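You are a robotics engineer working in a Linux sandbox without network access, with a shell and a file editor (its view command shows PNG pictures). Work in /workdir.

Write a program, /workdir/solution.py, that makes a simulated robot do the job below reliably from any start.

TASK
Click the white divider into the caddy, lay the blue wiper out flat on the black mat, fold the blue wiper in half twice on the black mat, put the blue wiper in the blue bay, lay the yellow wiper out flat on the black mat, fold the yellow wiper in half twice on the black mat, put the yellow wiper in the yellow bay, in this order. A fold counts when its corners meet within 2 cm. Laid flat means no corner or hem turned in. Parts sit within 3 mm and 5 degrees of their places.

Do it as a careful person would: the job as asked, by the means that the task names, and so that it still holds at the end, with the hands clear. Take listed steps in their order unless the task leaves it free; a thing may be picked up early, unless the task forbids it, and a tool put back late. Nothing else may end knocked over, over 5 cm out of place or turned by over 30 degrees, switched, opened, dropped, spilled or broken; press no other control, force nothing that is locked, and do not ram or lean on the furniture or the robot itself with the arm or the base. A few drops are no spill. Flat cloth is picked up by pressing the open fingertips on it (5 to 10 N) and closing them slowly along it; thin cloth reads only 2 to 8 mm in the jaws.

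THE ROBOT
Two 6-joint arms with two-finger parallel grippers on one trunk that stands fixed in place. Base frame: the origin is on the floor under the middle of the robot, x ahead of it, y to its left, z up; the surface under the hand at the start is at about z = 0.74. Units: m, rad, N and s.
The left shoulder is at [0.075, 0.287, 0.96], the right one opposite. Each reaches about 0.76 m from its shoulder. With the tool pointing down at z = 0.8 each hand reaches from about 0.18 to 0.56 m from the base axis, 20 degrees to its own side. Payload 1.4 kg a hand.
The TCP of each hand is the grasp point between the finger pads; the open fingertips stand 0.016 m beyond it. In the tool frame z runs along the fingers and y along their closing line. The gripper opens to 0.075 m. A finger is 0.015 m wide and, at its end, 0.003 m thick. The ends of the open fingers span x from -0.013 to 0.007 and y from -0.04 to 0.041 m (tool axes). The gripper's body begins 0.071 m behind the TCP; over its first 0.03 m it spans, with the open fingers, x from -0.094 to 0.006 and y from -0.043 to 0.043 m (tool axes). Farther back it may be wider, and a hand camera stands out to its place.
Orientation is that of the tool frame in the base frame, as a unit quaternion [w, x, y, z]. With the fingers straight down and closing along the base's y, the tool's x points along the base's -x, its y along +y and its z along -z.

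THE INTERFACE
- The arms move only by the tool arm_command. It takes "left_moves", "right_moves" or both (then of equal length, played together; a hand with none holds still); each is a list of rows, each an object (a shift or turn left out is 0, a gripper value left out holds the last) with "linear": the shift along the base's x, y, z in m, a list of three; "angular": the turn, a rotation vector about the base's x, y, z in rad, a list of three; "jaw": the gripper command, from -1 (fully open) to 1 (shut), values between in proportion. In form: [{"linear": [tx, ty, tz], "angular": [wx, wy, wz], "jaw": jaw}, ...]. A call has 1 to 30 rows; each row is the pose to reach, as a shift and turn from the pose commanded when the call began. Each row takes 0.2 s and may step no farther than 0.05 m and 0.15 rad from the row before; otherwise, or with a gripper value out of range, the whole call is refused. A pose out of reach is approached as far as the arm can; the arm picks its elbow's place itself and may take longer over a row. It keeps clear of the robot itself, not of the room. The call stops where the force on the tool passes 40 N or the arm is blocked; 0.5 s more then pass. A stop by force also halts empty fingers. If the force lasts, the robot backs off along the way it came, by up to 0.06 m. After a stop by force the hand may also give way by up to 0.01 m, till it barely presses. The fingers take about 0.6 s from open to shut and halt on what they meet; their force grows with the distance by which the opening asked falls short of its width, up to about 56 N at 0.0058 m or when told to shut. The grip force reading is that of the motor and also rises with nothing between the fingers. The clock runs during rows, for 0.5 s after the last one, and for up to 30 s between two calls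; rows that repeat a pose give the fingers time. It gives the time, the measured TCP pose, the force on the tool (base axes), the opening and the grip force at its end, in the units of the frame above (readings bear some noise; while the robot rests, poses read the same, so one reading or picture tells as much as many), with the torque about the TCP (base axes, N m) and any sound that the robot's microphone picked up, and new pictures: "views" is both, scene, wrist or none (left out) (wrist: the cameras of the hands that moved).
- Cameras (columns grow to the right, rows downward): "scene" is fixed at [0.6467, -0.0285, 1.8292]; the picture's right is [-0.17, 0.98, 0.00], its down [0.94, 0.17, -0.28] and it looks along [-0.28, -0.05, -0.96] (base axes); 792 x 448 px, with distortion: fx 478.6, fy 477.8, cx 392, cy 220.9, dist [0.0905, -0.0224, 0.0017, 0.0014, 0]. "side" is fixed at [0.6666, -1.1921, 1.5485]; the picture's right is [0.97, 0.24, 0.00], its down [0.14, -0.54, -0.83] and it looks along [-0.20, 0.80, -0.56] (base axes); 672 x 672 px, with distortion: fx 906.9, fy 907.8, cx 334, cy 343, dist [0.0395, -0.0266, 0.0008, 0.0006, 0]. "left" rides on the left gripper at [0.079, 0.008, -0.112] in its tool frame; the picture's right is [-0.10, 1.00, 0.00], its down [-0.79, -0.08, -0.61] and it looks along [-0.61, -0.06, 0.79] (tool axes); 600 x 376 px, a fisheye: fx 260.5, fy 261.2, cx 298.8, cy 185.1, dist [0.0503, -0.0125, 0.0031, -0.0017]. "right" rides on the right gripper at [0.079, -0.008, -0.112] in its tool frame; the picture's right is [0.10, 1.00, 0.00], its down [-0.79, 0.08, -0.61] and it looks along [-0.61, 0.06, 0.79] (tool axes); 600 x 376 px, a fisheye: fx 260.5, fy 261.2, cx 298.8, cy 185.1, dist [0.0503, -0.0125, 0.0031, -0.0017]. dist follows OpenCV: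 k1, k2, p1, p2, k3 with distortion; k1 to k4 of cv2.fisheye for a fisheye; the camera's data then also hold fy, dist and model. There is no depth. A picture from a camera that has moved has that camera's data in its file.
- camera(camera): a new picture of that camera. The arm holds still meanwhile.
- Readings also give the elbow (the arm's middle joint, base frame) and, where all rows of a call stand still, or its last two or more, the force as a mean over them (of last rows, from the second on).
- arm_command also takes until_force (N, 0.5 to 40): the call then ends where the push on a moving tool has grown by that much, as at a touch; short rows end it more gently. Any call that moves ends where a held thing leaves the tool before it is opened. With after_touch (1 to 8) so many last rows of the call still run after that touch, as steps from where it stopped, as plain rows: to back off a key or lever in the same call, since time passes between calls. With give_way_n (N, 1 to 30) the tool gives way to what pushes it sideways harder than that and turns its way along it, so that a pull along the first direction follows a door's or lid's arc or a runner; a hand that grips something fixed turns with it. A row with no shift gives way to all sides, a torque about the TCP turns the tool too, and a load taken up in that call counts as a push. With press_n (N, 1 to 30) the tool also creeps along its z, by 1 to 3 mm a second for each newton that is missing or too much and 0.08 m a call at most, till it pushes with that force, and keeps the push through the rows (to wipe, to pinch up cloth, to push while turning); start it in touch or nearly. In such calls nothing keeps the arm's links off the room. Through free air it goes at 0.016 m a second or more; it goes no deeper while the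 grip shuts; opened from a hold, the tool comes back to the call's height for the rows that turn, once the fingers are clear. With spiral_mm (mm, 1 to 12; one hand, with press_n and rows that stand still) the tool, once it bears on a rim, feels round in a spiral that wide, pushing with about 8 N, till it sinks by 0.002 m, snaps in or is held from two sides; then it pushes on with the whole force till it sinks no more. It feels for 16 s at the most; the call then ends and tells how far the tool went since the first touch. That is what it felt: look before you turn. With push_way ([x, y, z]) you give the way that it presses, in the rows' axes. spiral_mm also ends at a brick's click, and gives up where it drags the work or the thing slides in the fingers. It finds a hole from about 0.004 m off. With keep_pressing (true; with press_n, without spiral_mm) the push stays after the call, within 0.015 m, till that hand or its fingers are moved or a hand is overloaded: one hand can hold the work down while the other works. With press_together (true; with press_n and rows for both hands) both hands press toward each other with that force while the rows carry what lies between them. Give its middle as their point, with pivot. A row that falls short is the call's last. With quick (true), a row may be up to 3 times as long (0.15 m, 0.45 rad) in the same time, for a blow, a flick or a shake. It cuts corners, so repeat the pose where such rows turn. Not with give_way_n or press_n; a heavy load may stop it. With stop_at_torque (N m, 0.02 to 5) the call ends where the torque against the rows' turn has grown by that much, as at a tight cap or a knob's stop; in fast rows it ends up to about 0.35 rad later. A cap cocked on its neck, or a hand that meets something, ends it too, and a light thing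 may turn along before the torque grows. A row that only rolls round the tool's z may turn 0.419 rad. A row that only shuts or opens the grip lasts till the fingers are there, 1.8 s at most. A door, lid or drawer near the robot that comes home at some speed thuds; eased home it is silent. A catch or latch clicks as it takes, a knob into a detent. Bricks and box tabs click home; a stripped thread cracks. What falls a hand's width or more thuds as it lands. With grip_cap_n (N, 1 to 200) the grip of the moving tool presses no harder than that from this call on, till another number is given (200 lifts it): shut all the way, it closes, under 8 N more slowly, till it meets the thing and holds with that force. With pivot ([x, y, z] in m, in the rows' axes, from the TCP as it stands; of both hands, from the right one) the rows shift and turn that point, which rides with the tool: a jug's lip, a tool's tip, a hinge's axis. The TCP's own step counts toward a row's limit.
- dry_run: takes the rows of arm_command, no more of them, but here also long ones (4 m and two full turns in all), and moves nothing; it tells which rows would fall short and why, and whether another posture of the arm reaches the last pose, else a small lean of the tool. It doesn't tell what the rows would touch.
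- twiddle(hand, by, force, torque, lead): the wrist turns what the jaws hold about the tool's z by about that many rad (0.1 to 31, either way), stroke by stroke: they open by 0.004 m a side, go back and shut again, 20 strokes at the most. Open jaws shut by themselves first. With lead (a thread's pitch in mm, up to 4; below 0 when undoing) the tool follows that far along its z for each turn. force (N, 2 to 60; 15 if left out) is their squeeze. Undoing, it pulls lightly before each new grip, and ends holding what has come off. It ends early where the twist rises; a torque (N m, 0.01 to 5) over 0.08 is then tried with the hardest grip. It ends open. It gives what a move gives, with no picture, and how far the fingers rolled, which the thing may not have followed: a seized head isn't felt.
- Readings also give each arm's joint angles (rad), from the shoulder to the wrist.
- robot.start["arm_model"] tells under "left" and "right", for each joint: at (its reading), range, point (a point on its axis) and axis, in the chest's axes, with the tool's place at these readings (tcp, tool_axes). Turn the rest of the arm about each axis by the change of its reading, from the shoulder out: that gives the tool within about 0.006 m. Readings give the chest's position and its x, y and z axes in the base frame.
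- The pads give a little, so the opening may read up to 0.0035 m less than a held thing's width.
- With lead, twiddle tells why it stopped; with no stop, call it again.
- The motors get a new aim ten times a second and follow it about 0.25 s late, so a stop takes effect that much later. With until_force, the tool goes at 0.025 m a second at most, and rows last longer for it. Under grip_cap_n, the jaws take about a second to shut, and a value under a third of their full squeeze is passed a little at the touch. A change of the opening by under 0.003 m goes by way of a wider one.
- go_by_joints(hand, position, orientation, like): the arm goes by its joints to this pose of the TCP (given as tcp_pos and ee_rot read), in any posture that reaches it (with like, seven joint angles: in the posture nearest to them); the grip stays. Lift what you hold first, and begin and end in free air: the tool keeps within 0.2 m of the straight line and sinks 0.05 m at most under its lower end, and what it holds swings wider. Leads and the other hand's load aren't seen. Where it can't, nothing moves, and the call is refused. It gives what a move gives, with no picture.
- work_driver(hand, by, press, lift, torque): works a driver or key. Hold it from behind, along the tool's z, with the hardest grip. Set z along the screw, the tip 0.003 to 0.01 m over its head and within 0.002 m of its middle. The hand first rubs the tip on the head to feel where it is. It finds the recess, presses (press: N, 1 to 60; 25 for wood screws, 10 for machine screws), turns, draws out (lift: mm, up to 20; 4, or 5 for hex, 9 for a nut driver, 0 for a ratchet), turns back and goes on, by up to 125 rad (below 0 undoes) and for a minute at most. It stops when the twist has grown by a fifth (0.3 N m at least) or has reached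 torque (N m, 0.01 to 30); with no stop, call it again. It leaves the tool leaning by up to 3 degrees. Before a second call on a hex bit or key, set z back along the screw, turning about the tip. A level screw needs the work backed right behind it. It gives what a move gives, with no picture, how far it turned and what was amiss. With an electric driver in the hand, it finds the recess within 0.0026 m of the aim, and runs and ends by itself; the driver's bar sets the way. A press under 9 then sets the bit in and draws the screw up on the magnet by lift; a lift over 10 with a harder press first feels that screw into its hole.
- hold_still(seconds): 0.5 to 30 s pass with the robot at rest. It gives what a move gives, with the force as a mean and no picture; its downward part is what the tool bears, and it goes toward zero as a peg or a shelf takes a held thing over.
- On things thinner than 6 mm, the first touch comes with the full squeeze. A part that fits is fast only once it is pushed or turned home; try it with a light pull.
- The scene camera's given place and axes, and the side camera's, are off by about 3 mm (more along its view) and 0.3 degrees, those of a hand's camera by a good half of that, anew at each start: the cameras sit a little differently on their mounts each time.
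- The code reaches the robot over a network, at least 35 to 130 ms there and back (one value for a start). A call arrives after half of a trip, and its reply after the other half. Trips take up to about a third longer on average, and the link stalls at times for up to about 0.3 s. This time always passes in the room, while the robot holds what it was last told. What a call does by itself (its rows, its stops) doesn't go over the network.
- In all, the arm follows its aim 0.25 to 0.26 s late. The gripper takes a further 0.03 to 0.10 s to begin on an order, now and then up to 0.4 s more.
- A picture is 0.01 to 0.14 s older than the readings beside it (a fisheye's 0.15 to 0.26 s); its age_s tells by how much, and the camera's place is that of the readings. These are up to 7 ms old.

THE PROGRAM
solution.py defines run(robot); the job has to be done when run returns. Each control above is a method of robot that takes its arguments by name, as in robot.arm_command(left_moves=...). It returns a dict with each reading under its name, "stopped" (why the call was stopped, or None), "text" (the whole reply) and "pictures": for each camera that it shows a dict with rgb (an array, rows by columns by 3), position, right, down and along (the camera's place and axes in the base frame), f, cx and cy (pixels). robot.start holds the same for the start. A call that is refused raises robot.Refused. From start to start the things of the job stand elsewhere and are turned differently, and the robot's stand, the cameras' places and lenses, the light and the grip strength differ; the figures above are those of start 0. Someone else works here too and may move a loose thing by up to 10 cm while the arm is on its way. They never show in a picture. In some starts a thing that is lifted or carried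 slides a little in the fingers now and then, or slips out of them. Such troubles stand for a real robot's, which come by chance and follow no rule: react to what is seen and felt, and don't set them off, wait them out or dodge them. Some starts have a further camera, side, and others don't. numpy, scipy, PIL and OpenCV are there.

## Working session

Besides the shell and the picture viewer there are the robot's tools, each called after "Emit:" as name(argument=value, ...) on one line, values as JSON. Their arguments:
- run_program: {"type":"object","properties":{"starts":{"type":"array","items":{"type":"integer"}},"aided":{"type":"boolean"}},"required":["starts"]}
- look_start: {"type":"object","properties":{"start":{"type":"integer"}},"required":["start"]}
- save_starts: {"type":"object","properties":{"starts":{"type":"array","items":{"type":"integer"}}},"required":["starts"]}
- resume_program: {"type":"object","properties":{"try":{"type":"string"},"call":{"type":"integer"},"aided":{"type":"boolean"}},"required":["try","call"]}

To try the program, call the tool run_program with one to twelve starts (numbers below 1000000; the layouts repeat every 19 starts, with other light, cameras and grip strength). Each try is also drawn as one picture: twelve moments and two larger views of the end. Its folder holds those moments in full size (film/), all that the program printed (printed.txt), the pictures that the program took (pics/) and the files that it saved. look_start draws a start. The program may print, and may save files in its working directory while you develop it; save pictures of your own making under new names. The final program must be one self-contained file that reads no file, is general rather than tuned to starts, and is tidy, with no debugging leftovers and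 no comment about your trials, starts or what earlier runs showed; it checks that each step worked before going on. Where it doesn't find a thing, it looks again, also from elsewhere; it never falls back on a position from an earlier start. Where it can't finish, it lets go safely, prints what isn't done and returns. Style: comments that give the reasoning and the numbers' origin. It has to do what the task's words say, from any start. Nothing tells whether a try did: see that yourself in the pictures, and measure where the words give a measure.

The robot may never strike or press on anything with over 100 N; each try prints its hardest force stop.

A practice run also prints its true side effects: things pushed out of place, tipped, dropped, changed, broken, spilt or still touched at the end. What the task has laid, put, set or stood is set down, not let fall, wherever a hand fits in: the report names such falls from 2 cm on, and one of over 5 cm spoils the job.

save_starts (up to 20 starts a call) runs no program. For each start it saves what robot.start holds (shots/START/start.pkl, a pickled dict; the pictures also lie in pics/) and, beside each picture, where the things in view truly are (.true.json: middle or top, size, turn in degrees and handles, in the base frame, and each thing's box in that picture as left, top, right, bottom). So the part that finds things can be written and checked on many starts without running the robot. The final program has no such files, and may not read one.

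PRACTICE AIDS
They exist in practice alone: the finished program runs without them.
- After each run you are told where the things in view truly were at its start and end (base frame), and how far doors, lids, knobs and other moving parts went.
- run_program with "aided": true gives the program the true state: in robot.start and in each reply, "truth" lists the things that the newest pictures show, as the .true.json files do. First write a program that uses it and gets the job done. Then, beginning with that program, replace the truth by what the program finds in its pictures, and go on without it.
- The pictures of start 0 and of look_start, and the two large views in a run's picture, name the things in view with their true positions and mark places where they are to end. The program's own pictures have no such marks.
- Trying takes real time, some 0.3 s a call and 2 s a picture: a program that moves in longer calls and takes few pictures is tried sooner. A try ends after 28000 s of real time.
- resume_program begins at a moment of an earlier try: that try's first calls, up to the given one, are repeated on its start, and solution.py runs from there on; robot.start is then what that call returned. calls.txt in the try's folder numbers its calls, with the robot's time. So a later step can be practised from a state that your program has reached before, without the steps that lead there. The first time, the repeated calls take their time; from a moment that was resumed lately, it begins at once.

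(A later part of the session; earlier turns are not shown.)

```bash
cd /workdir; cat parts/75_flat.py parts/80_fold.py
```

```text
class LayFlat(Handling):
    """Hang the wiper from the two ends of a hem, draw it out over the mat, and smooth it."""

    RELEASE = 0.028  # let go this high, a held hem has room to uncurl; the rest lies already

    def __init__(self, work, colour):
        super().__init__(work, colour)
        self.place = None
        self.best_share = 0
        self.tried = []  # outward headings of the hems that have been hung to no avail

    def run(self):
        unsmoothed = None
        for _ in range(12):
            outline = self.see()
            # Between the hands, and so far out that they can face each other clear of the trunk.
            self.place = self.on_mat(np.array([0.435, -0.03, MAT_Z]), WIPER_SIDE, WIPER_SIDE)
            quad = Quad(outline)
            slack = WIPER_SIDE - quad.sides.min()
            opened = outline.share > 0.9 and quad.bluntness.max() < 0.024 and quad.waviness < 0.015
            print("TEST quad", round(outline.share, 3), (quad.sides * 1e3).round(), (quad.bluntness * 1e3).round(), round(quad.waviness * 1e3), round(quad.angle))
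            if opened and slack < 0.009 and self.lies_on_mat(quad):
                return
            try:
                # Slack that smoothing doesn't lessen is a pleat or a hem turned in.
                if opened and (unsmoothed is None or slack < unsmoothed - 0.003):
                    unsmoothed = slack
                    self.smooth(quad)
                else:
                    unsmoothed = None
                    self.spread()
            except Trouble as trouble:
                print(f"Laying the {self.colour} wiper flat: {trouble}; trying again.")
                self.put_down()
        raise Trouble("it does not lie flat")

    def spread(self):
        """Hang it from the likeliest hem, or first tow that hem to where both hands reach it."""
        if self.outline.share > self.best_share + 0.08:
            self.best_share, self.tried = self.outline.share, []
        options = []
        for doubt, first, second in self.outline.hems()[:6]:
            held, out = self.hem_grips(first, second), heading(second.tip - first.tip) - 90
            effort = 6 if not held else sum(grip.tilt + 80 - abs(yaw)
                                            for grip, yaw, _ in held.values()) / 70
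            repeats = sum(abs(wrap(out - before)) < 45 for before in self.tried)
            options.append((doubt + effort + 7 * repeats, first, second, held, out))
        _, first, second, held, out = min(need(options or None, "no hem shows"),
                                          key=lambda option: option[0])
        if held:
            turned = self.hang(held) - out
        elif norm(self.outline.middle - self.place) < 0.1 and abs(wrap(out, 180)) > 30:
            turned = self.swivel(-wrap(out, 180))
        else:
            turned = self.tow(first, second)
        self.tried = [before + turned for before in self.tried + [out] * bool(held)]

    def smooth(self, quad):
        """Slide the two corners that lack the most of their proper distance to their places."""
        middle, angle = (quad.middle, quad.angle) if self.lies_on_mat(quad) else (self.place, 0)
        # Only a little oversize: pulled harder on the bias, the weave would shear to a rhombus.
        square = rectangle(at(middle, quad.middle[2]), *[WIPER_SIDE + 0.005] * 2, angle)
        pair = max(([2, 1], [2, 0], [3, 1], [3, 0]), key=lambda pair:
                   norm(np.subtract(*square[pair])) - norm(np.subtract(*quad.corners[pair])))
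        print("TEST smooth", pair)
        self.slide({name: np.array([quad.corners[i], square[i]])
                    + 0.03 * unit(quad.middle - quad.corners[i]) for name, i in zip(HANDS, pair)})

    def corner_grips(self, name, corner, tilts=(10, 20, 30)):
        """The scoops with which a hand can take a corner: over either edge, or over its tip."""
        for skew, bite, aside in ((-45, BITE, -0.016), (0, 0.036, 0), (45, BITE, 0.016)):
            out = corner.inward + 180 + skew
            pin = self.surface(corner.tip - toward(out) * bite + toward(out + 90) * aside)
            if self.bench.ground(pin + toward(out) * (bite + 0.02)) < self.bench.ground(pin):
                continue  # the sweeping finger would catch on the mat's edge
            for yaw, least in itertools.product((wrap(out + 90), wrap(out - 90)), tilts):
                tilt = self.hand[name].least_tilt(pin + toward(out) * 0.033, yaw, least)
                if tilt is not None:
                    yield Scoop(pin, out, yaw, tilt, bite)

    def hem_grips(self, first, second):
        """For each hand (scoop, yaw once spread, distance from its corner along the hem), or None."""
        ends = sorted([(first, first.inward - 45), (second, second.inward + 45)],
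                      key=lambda end: -end[0].tip[1])
        if ends[0][0].tip[1] - ends[1][0].tip[1] < 0.1:
            return None
        options = [[(grip, wrap(grip.yaw - hem - 90 * SIDE[name]),
                     (grip.pin - corner.tip) @ toward(hem))
                    for grip in self.corner_grips(name, corner)
                    if -1 < wrap(grip.yaw - hem) * SIDE[name] < 91]
                   for name, (corner, hem) in zip(HANDS, ends)]
        pairs = [pair for pair in itertools.product(*options)
                 if hands_apart(grip.shut for grip, _, _ in pair)]
        # Hands that face each other hold the cloth in its own plane, so it hangs without pleats.
        best = min(pairs, key=lambda pair: sum(grip.tilt - abs(yaw) for grip, yaw, _ in pair),
                   default=None)
        return best and dict(zip(HANDS, best))

    def hang(self, held):
        grips = {name: grip for name, (grip, _, _) in held.items()}
        left, right = (grips[name].pin for name in HANDS)
        way = toward(0 if np.cross(left - right, self.outline.middle - right)[2] > 0 else 180)
        drop = WIPER_SIDE - 0.02  # what hangs below the fingertips
        end = self.place + way * (drop - WIPER_SIDE / 2)

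        def path(*stations):
            return {name: [self.hand[name].leaning(
                end + toward(90 * SIDE[name]) * (WIPER_SIDE / 2 - used) - way * back + UP * height,
                tool(yaw, 10)) for back, height in stations] for name, (_, yaw, used) in held.items()}

        print("TEST hang", [(round(yaw), round(grip.tilt)) for grip, yaw, _ in held.values()])
        self.scoop(grips)
        self.carry({name: self.hand[name].leaning(grip.pin + 0.05 * UP, grip.shut[1])
                    for name, grip in grips.items()}, speed=0.1)
        above = (end - self.outline.middle) @ way
        self.carry(path((above, 0.15), (above, drop + 0.03), (drop + 0.04, drop + 0.012)), speed=0.1,
                   rest=4)
        DEBUG("hung", self)
        self.carry(path((drop - 0.02, drop - 0.016), (0.03, 0.04), (0, self.RELEASE)), speed=0.08)
        self.let_go(HANDS)
        return heading(way)

    def swivel(self, angle):
        """Turn it where it lies, pressing at the two ends of a line through its middle."""
        outline = self.outline
        inner = outline.view.points[outline.depth > 0.6 * min(outline.depth.max(), 0.04)]
        spots = [inner[norm(inner - outline.middle - side * 0.1 * toward(90 - angle / 2),
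                            axis=1).argmin()] for side in (1, -1)]
        print("TEST swivel", round(angle))
        self.turn(outline.middle, self.place, spots, angle)
        return angle

    def tow(self, first, second):
        """Tow it by one corner, so that the hem trails across the mat between the hands."""
        options, middle = [], self.outline.middle
        goals = TopView.grid(self.place - 0.15, self.place + 0.151, MAT_Z, 0.03).reshape(-1, 3)
        for (corner, other), name in itertools.product(((first, second), (second, first)), HANDS):
            # The middle follows like a trailer, whose angle to the course dies away on a tractrix.
            pull, length = heading(corner.tip - middle), norm(corner.tip - middle) + 0.03
            askew = wrap(heading((goals - corner.tip).T) - pull)
            turns = askew - 2 * np.degrees(np.arctan(np.tan(np.radians(askew / 2)) * np.exp(
                -norm(goals - corner.tip, axis=1) / length)))
            ends = goals - [length * toward(pull + turn) for turn in turns]
            costs = (np.abs(wrap(heading(corner.tip - other.tip) + turns - 90, 180))
                     + 500 * norm(ends - self.place, axis=1) + 2 * np.maximum(np.abs(askew) - 60, 0))
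            for grip in self.corner_grips(name, corner, (10,)):
                for i in np.argsort(costs)[:25]:
                    tilt = self.hand[name].least_tilt(goals[i], grip.yaw + turns[i])
                    if tilt is not None:
                        skew = abs(wrap(grip.out - corner.inward - 180))
                        options.append((costs[i] + grip.tilt + (tilt + skew) / 2, name, grip,
                                        goals[i], turns[i]))
                        break
        _, name, grip, goal, turn = min(need(options or None, "no corner is within reach"),
                                        key=lambda option: option[0])
        print("TEST tow", name, round(grip.yaw), round(grip.tilt), goal[:2], round(turn))
        self.scoop({name: grip})
        self.carry({name: [self.hand[name].pose(mix(grip.pin, goal, share ** 2) + 0.02 * UP,
                                                grip.yaw + share * turn)
                           for share in np.linspace(0, 1, 4)]}, speed=0.1)
        self.let_go([name])
        return turn


class FirstFold(Handling):
    """Lift the flat wiper by the middles of its side hems: its halves then hang equally long."""

    def run(self):
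        quad = Quad(self.see())
        middles = {"left": quad.corners[2:].mean(0), "right": quad.corners[:2].mean(0)}
        across = heading(middles["left"] - middles["right"])
        self.pinch({name: self.hand[name].pose(
            self.surface(middles[name] - SIDE[name] * MARGIN * toward(across)),
            across - 90 - 90 * SIDE[name], 15) for name in HANDS})
        drop = WIPER_SIDE / 2 - 0.01
        crease = self.on_mat(SecondFold.STRIP - [0.02, 0, 0], WIPER_SIDE / 2, WIPER_SIDE)
        crease[0] -= WIPER_SIDE / 4 - 0.01

        def path(*stations):
            return {name: [self.hand[name].leaning(
                crease + [ahead, SIDE[name] * (WIPER_SIDE / 2 - MARGIN + 0.004), height],
                tool(-90 * SIDE[name], 15)) for ahead, height in stations] for name in HANDS}

        self.arms.rise(HANDS, 0.06, speed=0.08)
        self.carry(path((drop + 0.07, drop + 0.02)), speed=0.08, rest=4)
        DEBUG("hung1", self)
        self.carry(path((drop + 0.035, drop - 0.015), (drop - 0.03, drop - 0.04), (0.01, 0.014),
                        (0, 0.007)), speed=0.07)
        self.let_go(HANDS, 0.035)


class SecondFold(Handling):
    STRIP = np.array([0.44, -0.03, MAT_Z])  # here both hands reach it from their sides
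    TILT = {"left": 38, "right": 16}
    INSET = {"left": 0.02, "right": 0.026}

    def run(self):
        quad = self.line_up()
        self.take(quad)
        self.lay(quad)

    def line_up(self):
        """Turn the strip clockwise to lie straight ahead, with its open side on the right."""
        wish = np.maximum(self.STRIP, self.bench.mat - [1, 0.04, 1])  # room beside the caddy
        place = self.on_mat(wish, WIPER_SIDE - 0.02, WIPER_SIDE / 2)
        for _ in range(4):
            quad = Quad(self.see())
            angle = quad.angle + 90 * (quad.sides[1] > quad.sides[0])
            print("TEST strip", (quad.sides * 1e3).round(), (quad.bluntness * 1e3).round(), round(quad.waviness * 1e3), round(angle), quad.middle - place)
            DEBUG("strip", self)
            if abs(angle) < 8 and np.all(abs(quad.middle - place) < (0.015, 0.02, 1)):
                return quad
            self.turn(quad.middle, place, quad.middle + spun([[0.07, 0.04, 0], [-0.09, -0.04, 0]], angle),
                      -angle)
        raise Trouble("the strip cannot be turned")

    def off_middle(self, name, angle):
        """How far along the strip the fingertips are from the middle of the side they hold."""
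        cam = self.arms.look(name)
        tip = cam["hand"][0]
        view = TopView(cam, tip - (0.19, 0.07, 0), tip + (0.19, 0.07, 0), MAT_Z + PLY, 0.0007)
        points = spun(view.points[morph(cloth_mask(view, self.colour), cv2.MORPH_OPEN, 1)] - tip, -angle)
        along = points[np.abs(points[:, 1]) < 0.008, 0]
        need(len(along) > 100, "the strip is not in view")
        DEBUG("off", self, cam, name, along)
        return -(along.min() + along.max()) / 2

    def take(self, quad):
        arms, way = self.arms, toward(quad.angle)
        sides = {"left": quad.corners[2:].mean(0), "right": quad.corners[:2].mean(0)}
        self.touch({name: (at(sides[name], MAT_Z) + spun([P["bias"], -SIDE[name] * self.INSET[name], 1.5 * PLY], quad.angle),
                           tool(quad.angle - 90 * SIDE[name], self.TILT[name])) for name in HANDS}, P["wide"], P["F"])
        for _ in range(3):
            miss = {name: P["bias"] - self.off_middle(name, quad.angle) for name in HANDS}
            if max(map(abs, miss.values())) < 0.0015:
                break
            arms.glide({name: [(tip + miss[name] * way + height * UP, turn) for height in (0.02, 0.004)]
                        for name, (tip, turn) in arms.commanded.items()}, speed=0.05)
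            arms.stay(HANDS, [None] * 4, press_n=P["F"], views="wrist")
        arms.stay(HANDS, [*np.linspace(P["wide"], P["narrow"], 7)[1:], P["narrow"]], press_n=P["F"], views="wrist")
        DEBUG("ruck", self, quad)
        if P["lift"]:
            arms.glide({name: (tip + P["lift"] * UP, turn) for name, (tip, turn) in arms.commanded.items()}, rest=1)
            arms.stay(HANDS, [0.014, 0.007, P["hold"], P["hold"], P["hold"]], views="wrist")
        else:
            arms.stay(HANDS, [0.014, 0.007, P["hold"], P["hold"], P["hold"]], press_n=P["F"], views="wrist")
        DEBUG("held", self, quad)

    def lay(self, quad):
        drop = WIPER_SIDE / 2 - 0.025
        crease = self.on_mat(at((0.4, quad.middle[1]), MAT_Z), WIPER_SIDE / 2, WIPER_SIDE / 2) - [0.05, 0, 0]

        def path(*stations):
            return {name: [self.hand[name].leaning(
                crease + [ahead, SIDE[name] * (quad.sides[1::2].mean() / 2 - self.INSET[name] + P["taut"]), height],
                tool(-90 * SIDE[name], self.TILT[name])) for ahead, height in stations] for name in HANDS}

        self.arms.rise(HANDS, 0.08, speed=0.06)
        self.carry(path((drop + 0.07, drop + 0.035)), speed=0.08, rest=4)
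        DEBUG("hung", self)
        self.carry(path((drop + 0.035, drop - 0.005), (drop - 0.03, drop - 0.03), (0.01, 0.022),
                        (0, 0.014)), speed=0.07)
        DEBUG("down", self)
        self.let_go(HANDS, 0.05)


P = dict(F=5, bias=0.005, inset=0.02, narrow=0.034, lift=0.008, hold=0, taut=0)
```

```bash
cd /workdir; cat parts/40_bench.py parts/50_divider.py; cat lg; cat solution.py
```

```text
# ----------------------------------------------------------------------------------------------
# The rigid things on the bench. Their sizes were measured on the parts themselves.
# ----------------------------------------------------------------------------------------------

MAT_SIZE, MAT_Z = (0.43, 0.40), TABLE_Z + 0.003
CADDY_SIZE, CADDY_FLOOR_Z, CADDY_RIM_Z = (0.374, 0.184), TABLE_Z + 0.004, TABLE_Z + 0.036
LABEL_SIZE, LABEL_Z, BAY_OFFSET = (0.15, 0.15), TABLE_Z + 0.007, 0.096  # one on each bay's floor
BENCH_LOW, BENCH_HIGH = (0.1, -0.85), (1.0, 0.8)  # a little more than the two arms can reach
PARKED = {name: (np.array([0.11, 0.57 * SIDE[name], 0.93]), tool(65 * SIDE[name]))
          for name in HANDS}  # beside the robot, where no arm hides the bench


def seek(view, score, angles):
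    """Place, heading and value of the best match of a pattern of rectangles.

    score(mean) gives the pattern's value at each cell, where mean(image, size, ahead, aside)
    is the image's mean over a rectangle that lies so far from the cell in the pattern's axes.
    """
    def mean(image, size, ahead=0.0, aside=0.0):
        cells = int(np.hypot(abs(ahead) + size[0] / 2, abs(aside) + size[1] / 2) / view.pitch) + 1
        x, y = np.mgrid[-cells:cells + 1, -cells:cells + 1] * view.pitch
        c, s, _ = toward(angle)
        inside = np.minimum(size[0] / 2 - np.abs(c * x + s * y - ahead),
                            size[1] / 2 - np.abs(c * y - s * x - aside))
        kernel = np.clip(inside / view.pitch + 0.5, 0, 1)
        return cv2.filter2D(image.astype(np.float32), -1, kernel / kernel.sum())

    best = (None, None, -np.inf)
    for angle in angles:
        value = score(mean)
        cell = np.unravel_index(value.argmax(), value.shape)
        if value[cell] > best[2]:
            best = (view.points[cell], float(angle), float(value[cell]))
    return best


def morph(mask, operation, cells):
    disc = cv2.getStructuringElement(cv2.MORPH_ELLIPSE, (2 * cells + 1,) * 2)
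    return cv2.morphologyEx(mask.astype(np.uint8), operation, disc) > 0


def fit_level(cam, edges, middle, reaches=(6, 4, 3, 2)):
    """How far edges must be shifted and turned about middle to fit, and how many then do."""
    def cam_of(x):
        return displaced(cam, -np.array([0, 0, x[2], x[0], x[1], 0]), middle + at(x, 0))

    x, _, fitted = fit_edges(cam_of, edge_layers(cam), edges, np.zeros(3),
                             np.diag([0.02, 0.02, 0.1]) ** 2, reaches)
    return at(x, 0), np.degrees(x[2]), fitted


class Bench:
    """Where the table top, the mat and the caddy are."""

    def __init__(self, cam):
        view = TopView(cam, BENCH_LOW, BENCH_HIGH, MAT_Z, 0.005)
        green = morph(greenish(view.rgb, 0.06) & view.seen, cv2.MORPH_OPEN, 2)
        if green.sum() * view.pitch ** 2 < 0.1:
            raise Trouble("the table top is not in view")
        dark = (view.rgb.max(-1) < 0.65 * np.median(view.rgb[green, 1])) & view.seen
        dark = np.where(coloured(view.rgb), 0.7, dark)  # a wiper may be lying on it
        rim = np.add(MAT_SIZE, 0.1)
        middle, angle, _ = seek(view, lambda mean: mean(dark, MAT_SIZE) + 2 * mean(green, rim)
                                - 2 * mean(green, MAT_SIZE), range(-90, 90, 3))
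        shift, turn, fitted = fit_level(cam, self._mat_edges(middle, angle), middle)
        if len(fitted) < 80:  # of about 200 points round the mat
            raise Trouble("the mat is not in view")
        self.mat, self.mat_angle = middle + shift, angle + turn
        self.mat_outline = rectangle(self.mat, *MAT_SIZE, self.mat_angle)
        self.table, table_edges = self._table(cam, view.points, green)
        self.fixed_edges = np.vstack([self._mat_edges(self.mat, self.mat_angle), *table_edges])
        self.caddy = self.caddy_angle = None

    @staticmethod
    def _mat_edges(middle, angle):
        return edge_points(rectangle(middle, *MAT_SIZE, angle), False, GREEN_EDGE, 0.008)

    @staticmethod
    def _table(cam, points, green):
        """The outline of the table that the robot faces, and those of its sides that show."""
        spans = [values[counts > 0.25 * counts.max()][[0, -1]] for values, counts in
                 ((points[:, 0, 0], green.sum(1)), (points[0, :, 1], green.sum(0)))]
        outline = rectangle(at(np.mean(spans, 1), TABLE_Z), *np.ptp(spans, axis=1), 0)
        edges, sides = edge_points(outline, True, GREEN_EDGE, 0.015), []
        for quarter in range(4):
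            side = edges[edges[:, 3:6] @ toward(90 * quarter) > 0.9]
            pivot = side[:, :3].mean(0)
            shift, turn, fitted = fit_level(cam, side, pivot)
            spin = Rotation.from_euler("z", turn, degrees=True)
            side[:, :3] = pivot + shift + spin.apply(side[:, :3] - pivot)
            if len(fitted) >= 20:
                sides.append(side[fitted.min():fitted.max() + 1])
        return outline, sides

    @staticmethod
    def caddy_edges(middle, angle, eye):
        """The caddy's outline and its labels' borders, so far as the walls let eye see them."""
        middle = at(middle, LABEL_Z)
        walls = edge_points(rectangle(middle, *CADDY_SIZE, angle), False, GREEN_EDGE, 0.008)
        from_outside = ((eye - walls[:, :3]) * walls[:, 3:6]).sum(1) > 0
        walls[:, 2] = np.where(from_outside, TABLE_Z, CADDY_RIM_Z)
        labels = np.vstack([edge_points(rectangle(middle + s * BAY_OFFSET * toward(angle),
                                                  *LABEL_SIZE, angle), True, LABEL_EDGE, 0.005)
                            for s in (1, -1)])
        at_rim = mix(labels[:, :3], eye, (CADDY_RIM_Z - LABEL_Z) / (eye[2] - LABEL_Z))
        in_sight = depth_inside(rectangle(middle, *CADDY_SIZE, angle), at_rim) > 0.007
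        return np.vstack([walls, labels[in_sight]])

    def find_caddy(self, cam):
        """The caddy is a frame of dark walls round two labels; it heads to the yellow one."""
        view = TopView(cam, BENCH_LOW, BENCH_HIGH, mix(TABLE_Z, CADDY_RIM_Z, 0.5), 0.005)
        light = np.log(view.rgb.max(-1) + 20)
        light[~view.seen] = np.median(light[view.seen])
        length, width = CADDY_SIZE

        def frame(mean):
            def wall(size, ahead, aside):
                inner, on, outer = (mean(light, size, ahead + d * np.sign(ahead),
                                         aside + d * np.sign(aside)) for d in (-0.04, -0.004, 0.02))
                return np.clip(np.minimum(inner, outer) - on, 0, 0.5)
            return sum(wall((0.008, 0.12), s * length / 2, 0) + wall((0.3, 0.008), 0, s * width / 2)
                       for s in (1, -1)) / 2

        middle, angle, value = seek(view, frame, range(-90, 90, 3))
        if value < 0.6:  # four plain walls give 1
            raise Trouble("the caddy is not in view")
        middle = at(middle, CADDY_FLOOR_Z)
        shift, turn, _ = fit_level(cam, self.caddy_edges(middle, angle, cam["position"]), middle)
        middle, angle = middle + shift, angle + turn
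        warmth = (view.rgb[..., 0] - view.rgb[..., 2]) * np.sign((view.points - middle)
                                                                 @ toward(angle))
        if warmth[depth_inside(rectangle(middle, *CADDY_SIZE, angle), view.points) > 0].sum() < 0:
            angle = wrap(angle + 180)
        self.caddy, self.caddy_angle = middle, angle

    def caddy_outline(self):
        return rectangle(self.caddy, *CADDY_SIZE, self.caddy_angle)

    def bay(self, colour):
        return self.caddy + toward(self.caddy_angle) * BAY_OFFSET * (-1 if colour == "blue" else 1)

    def ground(self, point):
        return MAT_Z if depth_inside(self.mat_outline, point) > 0 else TABLE_Z

    def caddy_landmarks(self, eye):
        return self.caddy_edges(self.caddy, self.caddy_angle, eye)

    def landmarks(self, eye):
        return np.vstack([self.fixed_edges, self.caddy_landmarks(eye)])


class Workplace:
    """The arms together with what they know of the bench."""

    def __init__(self, robot):
        self.arms = Arms(robot)
        self.bench = Bench(self.overview())
        self.arms.grey_patch = TopView.grid(self.bench.mat - 0.14, self.bench.mat + 0.14, MAT_Z,
                                            0.005)
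        cam = self.overview()  # now without its colour cast
        self.bench = Bench(cam)
        self.bench.find_caddy(cam)
        self.arms.landmarks = self.bench.landmarks

    def park(self, names=HANDS, views=None):
        away = {name: PARKED[name] for name in names
                if norm(self.arms.where(name)[0] - PARKED[name][0]) > 0.05}
        if away and not self.arms.travel(away, views=views):
            for name, pose in away.items():
                if not self.arms.travel({name: pose}):
                    self.arms.untangle(name, *pose)

    def overview(self):
        self.park(views="scene")
        return self.arms.picture("scene")

    def viewpoints(self, name):
        """Pictures in which to seek a thing: the scene camera's, then a hand's from high up."""
        yield self.overview()
        for yaw in (0, -45 * SIDE[name], 30 * SIDE[name]):
            tip = at(self.arms.hand[name].base + 0.3 * toward(yaw), TABLE_Z + 0.2)
            self.arms.travel({name: (tip, tool(yaw))}, gap=OPEN, views="wrist")
            yield self.arms.look(name)


# ----------------------------------------------------------------------------------------------
# The divider: a 3 mm plate on two feet, with a grip bar on the middle of its upper edge.
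# ----------------------------------------------------------------------------------------------

PLATE_HEIGHT, BAR_HEIGHT, FOOT_OFFSET = 0.054, 0.062, 0.055


def whiteness(rgb):
    """Higher on the divider, even in the hand's shadow, than on the table or the mat."""
    red, green, blue = np.moveaxis(np.log(rgb + 15), -1, 0)
    return green + 2 * np.minimum(red - green, 0.05) - 2 * np.maximum(np.abs(red - blue) - 0.3, 0)


def find_bar(cam, bench, ruled_out=()):
    """The top of the standing divider's 80 by 14 mm bar and its heading, or None."""
    def streak(view):
        white = whiteness(view.rgb)
        free = morph(view.seen, cv2.MORPH_ERODE, round(0.012 / view.pitch))
        free &= ~morph(coloured(view.rgb), cv2.MORPH_DILATE, round(0.006 / view.pitch))
        free &= depth_inside(bench.table, view.points) > 0.04
        free &= depth_inside(bench.caddy_outline(), view.points) < 0  # its lettering would match
        for place in ruled_out:
            free &= norm(view.points - place, axis=-1) > 0.04

        def score(mean):
            sides = [mean(white, (0.018, 0.003), ahead, 0.004 * side)
                     - mean(white, (0.018, 0.005), ahead, 0.012 * side)
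                     for ahead in (-0.029, -0.01, 0.01, 0.029) for side in (1, -1)]
            ends = [sum(mean(white, (0.01, 0.003), 0.033 * end, 0.004 * side)
                        - mean(white, (0.008, 0.003), 0.044 * end, 0.005 * side)
                        for side in (1, -1)) / 2 for end in (1, -1)]
            return free * np.maximum(sides + 2 * ends, 0).prod(0) ** (1 / 12)
        return score

    view = TopView(cam, BENCH_LOW, BENCH_HIGH, TABLE_Z + BAR_HEIGHT - 0.001, 0.003)
    top, angle, _ = seek(view, streak(view), range(-90, 90, 9))
    view = TopView(cam, top - 0.07, top + 0.07, top[2], 0.001)
    top, angle, contrast = seek(view, streak(view), angle + np.arange(-7, 7.1))
    print("TEST bar", top, angle, contrast)
    return (top, angle) if contrast > 0.2 else None


def find_plate(cam, middle, angle, reach=0.012, least=0.27):
    """The middle of the divider's lower edge and its heading, from a guess at both, or None.

    The rear foot lies straight under the hand's camera, out of the hand's shadow. It tells the
    place along the plate; the plate's upper edge above it tells the place across, and the turn.
    """
    foot = middle - toward(angle) * FOOT_OFFSET
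    low, high = (TopView(cam, foot - reach - 0.025, foot + reach + 0.025, foot[2] + z, 0.0004)
                 for z in (0.002, PLATE_HEIGHT))
    white, light = whiteness(low.rgb), np.log(high.rgb[..., 0] + 15)

    def score(mean):
        lugs = [mean(white, (0.004, 0.005), 0.0055 * end, 0.009 * side)
                - mean(white, (0.004, 0.005), 0.0105 * end, 0.009 * side)
                for end in (1, -1) for side in (1, -1)]
        ridge = [mean(light, (0.016, 0.003), ahead) - mean(light, (0.016, 0.002), ahead, aside)
                 for ahead in (-0.008, 0.008) for aside in (-0.003, 0.003)]
        near = norm((low.points - foot)[..., :2], axis=-1) < reach
        return near * np.maximum(lugs + ridge, 0).prod(0) ** (1 / 8)

    foot, angle, contrast = seek(low, score, angle + np.arange(-6, 6.1, 1))
    print("TEST plate", (at(foot + toward(angle) * FOOT_OFFSET, middle[2]) - middle) * 1e3, angle, contrast)
    return (at(foot + toward(angle) * FOOT_OFFSET, middle[2]), angle) if contrast > least else None


class DividerStep:
    """The right hand stands the divider between the ribs in the middle of the caddy's sides."""

    GRIP_DEPTH = 0.028  # the pads still cover the 16 mm bar after it has slid by a centimetre
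    CARRY_HEIGHT = 0.056  # 20 mm over the caddy's rim
    GAP = 0.036

    def __init__(self, work):
        self.work, self.arms, self.bench = work, work.arms, work.bench
        self.hand = work.arms.hand["right"]
        self.ruled_out = []
        self.in_hand = self.level = None

    def run(self):
        for _ in range(6):
            try:
                self.pick_up(*self.locate())
                self.seat()
                self.let_go()
                return self.check()
            except Trouble as trouble:
                print(f"Divider: {trouble}; starting over.")
                self.put_aside()
        raise Trouble("the divider is not clicked in")

    def locate(self):
        """The middle of the divider's foot and its heading, as seen from close above."""
        self.bench.find_caddy(self.work.overview())
        for cam in self.work.viewpoints("right"):
            found = find_bar(cam, self.bench, self.ruled_out)
            if found:
                break
        top, angle = need(found, "it is nowhere to be seen standing")
        bearing = self.hand.bearing(top)
        found = at(top, self.bench.ground(top)), bearing + wrap(angle - bearing, 180)
        self.ruled_out = self.ruled_out[-1:] + [top]
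        for height in (0.05, 0.012):
            over = self.hand.pose(found[0] + (BAR_HEIGHT + height) * UP, found[1])
            need(self.arms.travel({"right": over}, gap=self.GAP, views="wrist"), "out of reach")
            found = need(find_plate(self.arms.look("right"), *found, 0.018), "it is not there")
        self.ruled_out = []
        return found

    def pick_up(self, foot, angle):
        arms, grip = self.arms, foot + (BAR_HEIGHT - self.GRIP_DEPTH) * UP
        turn = self.hand.pose(grip + self.CARRY_HEIGHT * UP, angle)[1]
        need(arms.move({"right": (grip, turn)}, speed=0.05, rest=1), "the hand was blocked")
        arms.stay(["right"], [0.025, 0.016, 0, 0, 0], views="wrist")
        need(0.01 < arms.gap("right") < 0.017, "the fingers missed its bar")
        cam = arms.look("right")
        foot, angle = find_plate(cam, foot, angle) or (foot, angle)
        tip, turn = cam["hand"]
        self.in_hand = turn.inv().apply(foot - tip)
        self.level = tool(0, yaw_and_tilt(turn)[1])
        arms.move({"right": (tip + self.CARRY_HEIGHT * UP, turn)}, speed=0.08, views="wrist")
        self.see_held(arms.look("right"))

    def held_foot(self, pose=None):
        tip, turn = pose or self.arms.where("right")
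        return tip + turn.apply(self.in_hand)

    def pose_for(self, foot, angle):
        turn = Rotation.from_euler("z", angle, degrees=True) * self.level
        return foot - turn.apply(self.in_hand), turn

    def see_held(self, cam):
        """Where the held divider's foot is. Askew by 5 degrees, it would show 4 mm aside."""
        need(self.arms.gap("right") > 0.01, "it slipped out")
        held, angle = self.held_foot(cam["hand"]), yaw_and_tilt(cam["hand"][1])[0]
        foot, _ = need(find_plate(cam, held, angle, least=0.15), "it has slid in the fingers")
        slid = (foot - held) @ toward(angle)  # the pads leave it no play across
        need(abs(slid) < 0.005, "it has slid in the fingers")
        return held + slid * toward(angle)

    def seat(self):
        """Line it up by the caddy's own edges, feel for both slots, and press it home."""
        arms, bench = self.arms, self.bench
        goal = at(bench.caddy, CADDY_RIM_Z + 0.014)
        angle = max((wrap(bench.caddy_angle + s) for s in (90, -90)),
                    key=lambda a: self.hand.posture(*self.pose_for(goal, a))[0] - a / 1000)
        high = self.pose_for(at(goal, TABLE_Z + self.CARRY_HEIGHT), angle)
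        for _ in range(3):
            need(arms.move({"right": high}, speed=0.1, views="wrist"), "the way was blocked")
            for looks_left in range(5, -1, -1):
                cam = arms.look("right", bench.caddy_landmarks)
                need(cam["located"], "the caddy is not where it was")
                miss = goal - self.see_held(cam)
                if norm(miss[:2]) < 0.001 or not looks_left:
                    break
                tip, turn = arms.commanded["right"]
                arms.glide({"right": (tip + miss, high[1] * cam["hand"][1].inv() * turn)},
                           views="wrist")
            if self.press_home():
                return
        raise Trouble("it does not go into the slots")

    def press_home(self):
        arms, heard = self.arms, ""
        for rows, options in ((7, dict(press_n=4)), (10, dict(press_n=15, spiral_mm=5))):
            arms.stay(["right"], [None] * rows, **options)
            heard += arms.heard()
        if self.held_foot()[2] > CADDY_FLOOR_Z + 0.012 and not heard:
            return False  # still on the rim, where a harder push would only skew it
        arms.stay(["right"], [None] * 8, press_n=20)
        print("TEST depth", self.held_foot()[2] - CADDY_FLOOR_Z, heard, arms.heard())
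        return "snap" in heard + arms.heard() or self.held_foot()[2] < CADDY_FLOOR_Z + 0.001

    def let_go(self):
        """Take the push off first, or the hand would drop as its fingers open."""
        tip, turn = self.arms.commanded["right"]
        self.arms.play({"right": [(tip + 0.003 * UP, turn, gap)
                                  for gap in (None, None, 0.02, 0.04, 0.04)]})
        self.arms.rise(["right"], 0.045, speed=0.08, views="wrist")
        self.in_hand = None

    def check(self):
        cam = self.arms.look("right", self.bench.caddy_landmarks)
        angle = yaw_and_tilt(self.arms.where("right")[1])[0]
        foot, angle = need(find_plate(cam, self.bench.caddy, angle), "it is not in its slots")
        need(norm(foot - self.bench.caddy) < 0.005
             and abs(wrap(angle - self.bench.caddy_angle - 90, 180)) < 5, "it sits askew")

    def put_aside(self):
        """Stand a divider that is still in the hand on the mat, where nothing is in its way."""
        arms = self.arms
        if self.in_hand is not None and arms.gap("right") > 0.01:
            spot = at(mix(self.bench.mat, self.hand.base, 0.2), MAT_Z)
            arms.rise(["right"], TABLE_Z + 0.08 - self.held_foot()[2], speed=0.08, rest=1)
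            arms.move({"right": [self.pose_for(spot + z * UP, 0) for z in (0.08, 0.025)]},
                      speed=0.08)
            arms.stay(["right"], [None] * 15, press_n=5)  # this also rights it in the fingers
        if arms.gap("right") < 0.02:
            self.let_go()


#!/bin/bash
# lg first last [height] [regex] [lines]: sheet + short log
cd /workdir; date +%T; D=""; G=(); for n in $(seq -f %03g $1 $2); do D="$D $(ls -d runs/${n}_*)"; G+=("runs/${n}_*/s[0-9]*.png"); done
python3 sn.py 1950 ${3:-260} "${G[@]}"
for d in $D; do echo "== ${d#runs/} $(tail -1 $d/calls.txt | cut -d' ' -f1-3)"; grep -E "${4:->>|Trouble|Error|TEST|line }" $d/log.txt | grep -v 'TEST still\|raise Tr\|dev.py", line 36\|in need' | sed 's/^TEST //; s/^ *//; s/out of reach, approached as far as the arm can//; s/File "\/workdir\/parts\///' | cut -c1-${W:-170}; done | head -${5:-70}
import sys; sys.path.insert(0,'/workdir')
from dev import *
import dev
@guard
def run(robot):
    fix_start(robot); w=Workplace(robot); col='blue' if seed()<57 else 'yellow'
    stack=pinch_hooks(col); Handling.see=dev._see
    P.update([dict(wide=0.074,narrow=0.022,lift=0.015),dict(wide=0.056,narrow=0.018,lift=0.013),dict(wide=0.056,narrow=0.02,lift=0,F=12)][(runno()-136)//2])
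    f=SecondFold(w,col); f.run(); q=Quad(dev.see(f)); stack('end'); print('TEST quad',(q.sides*1e3).round())
```

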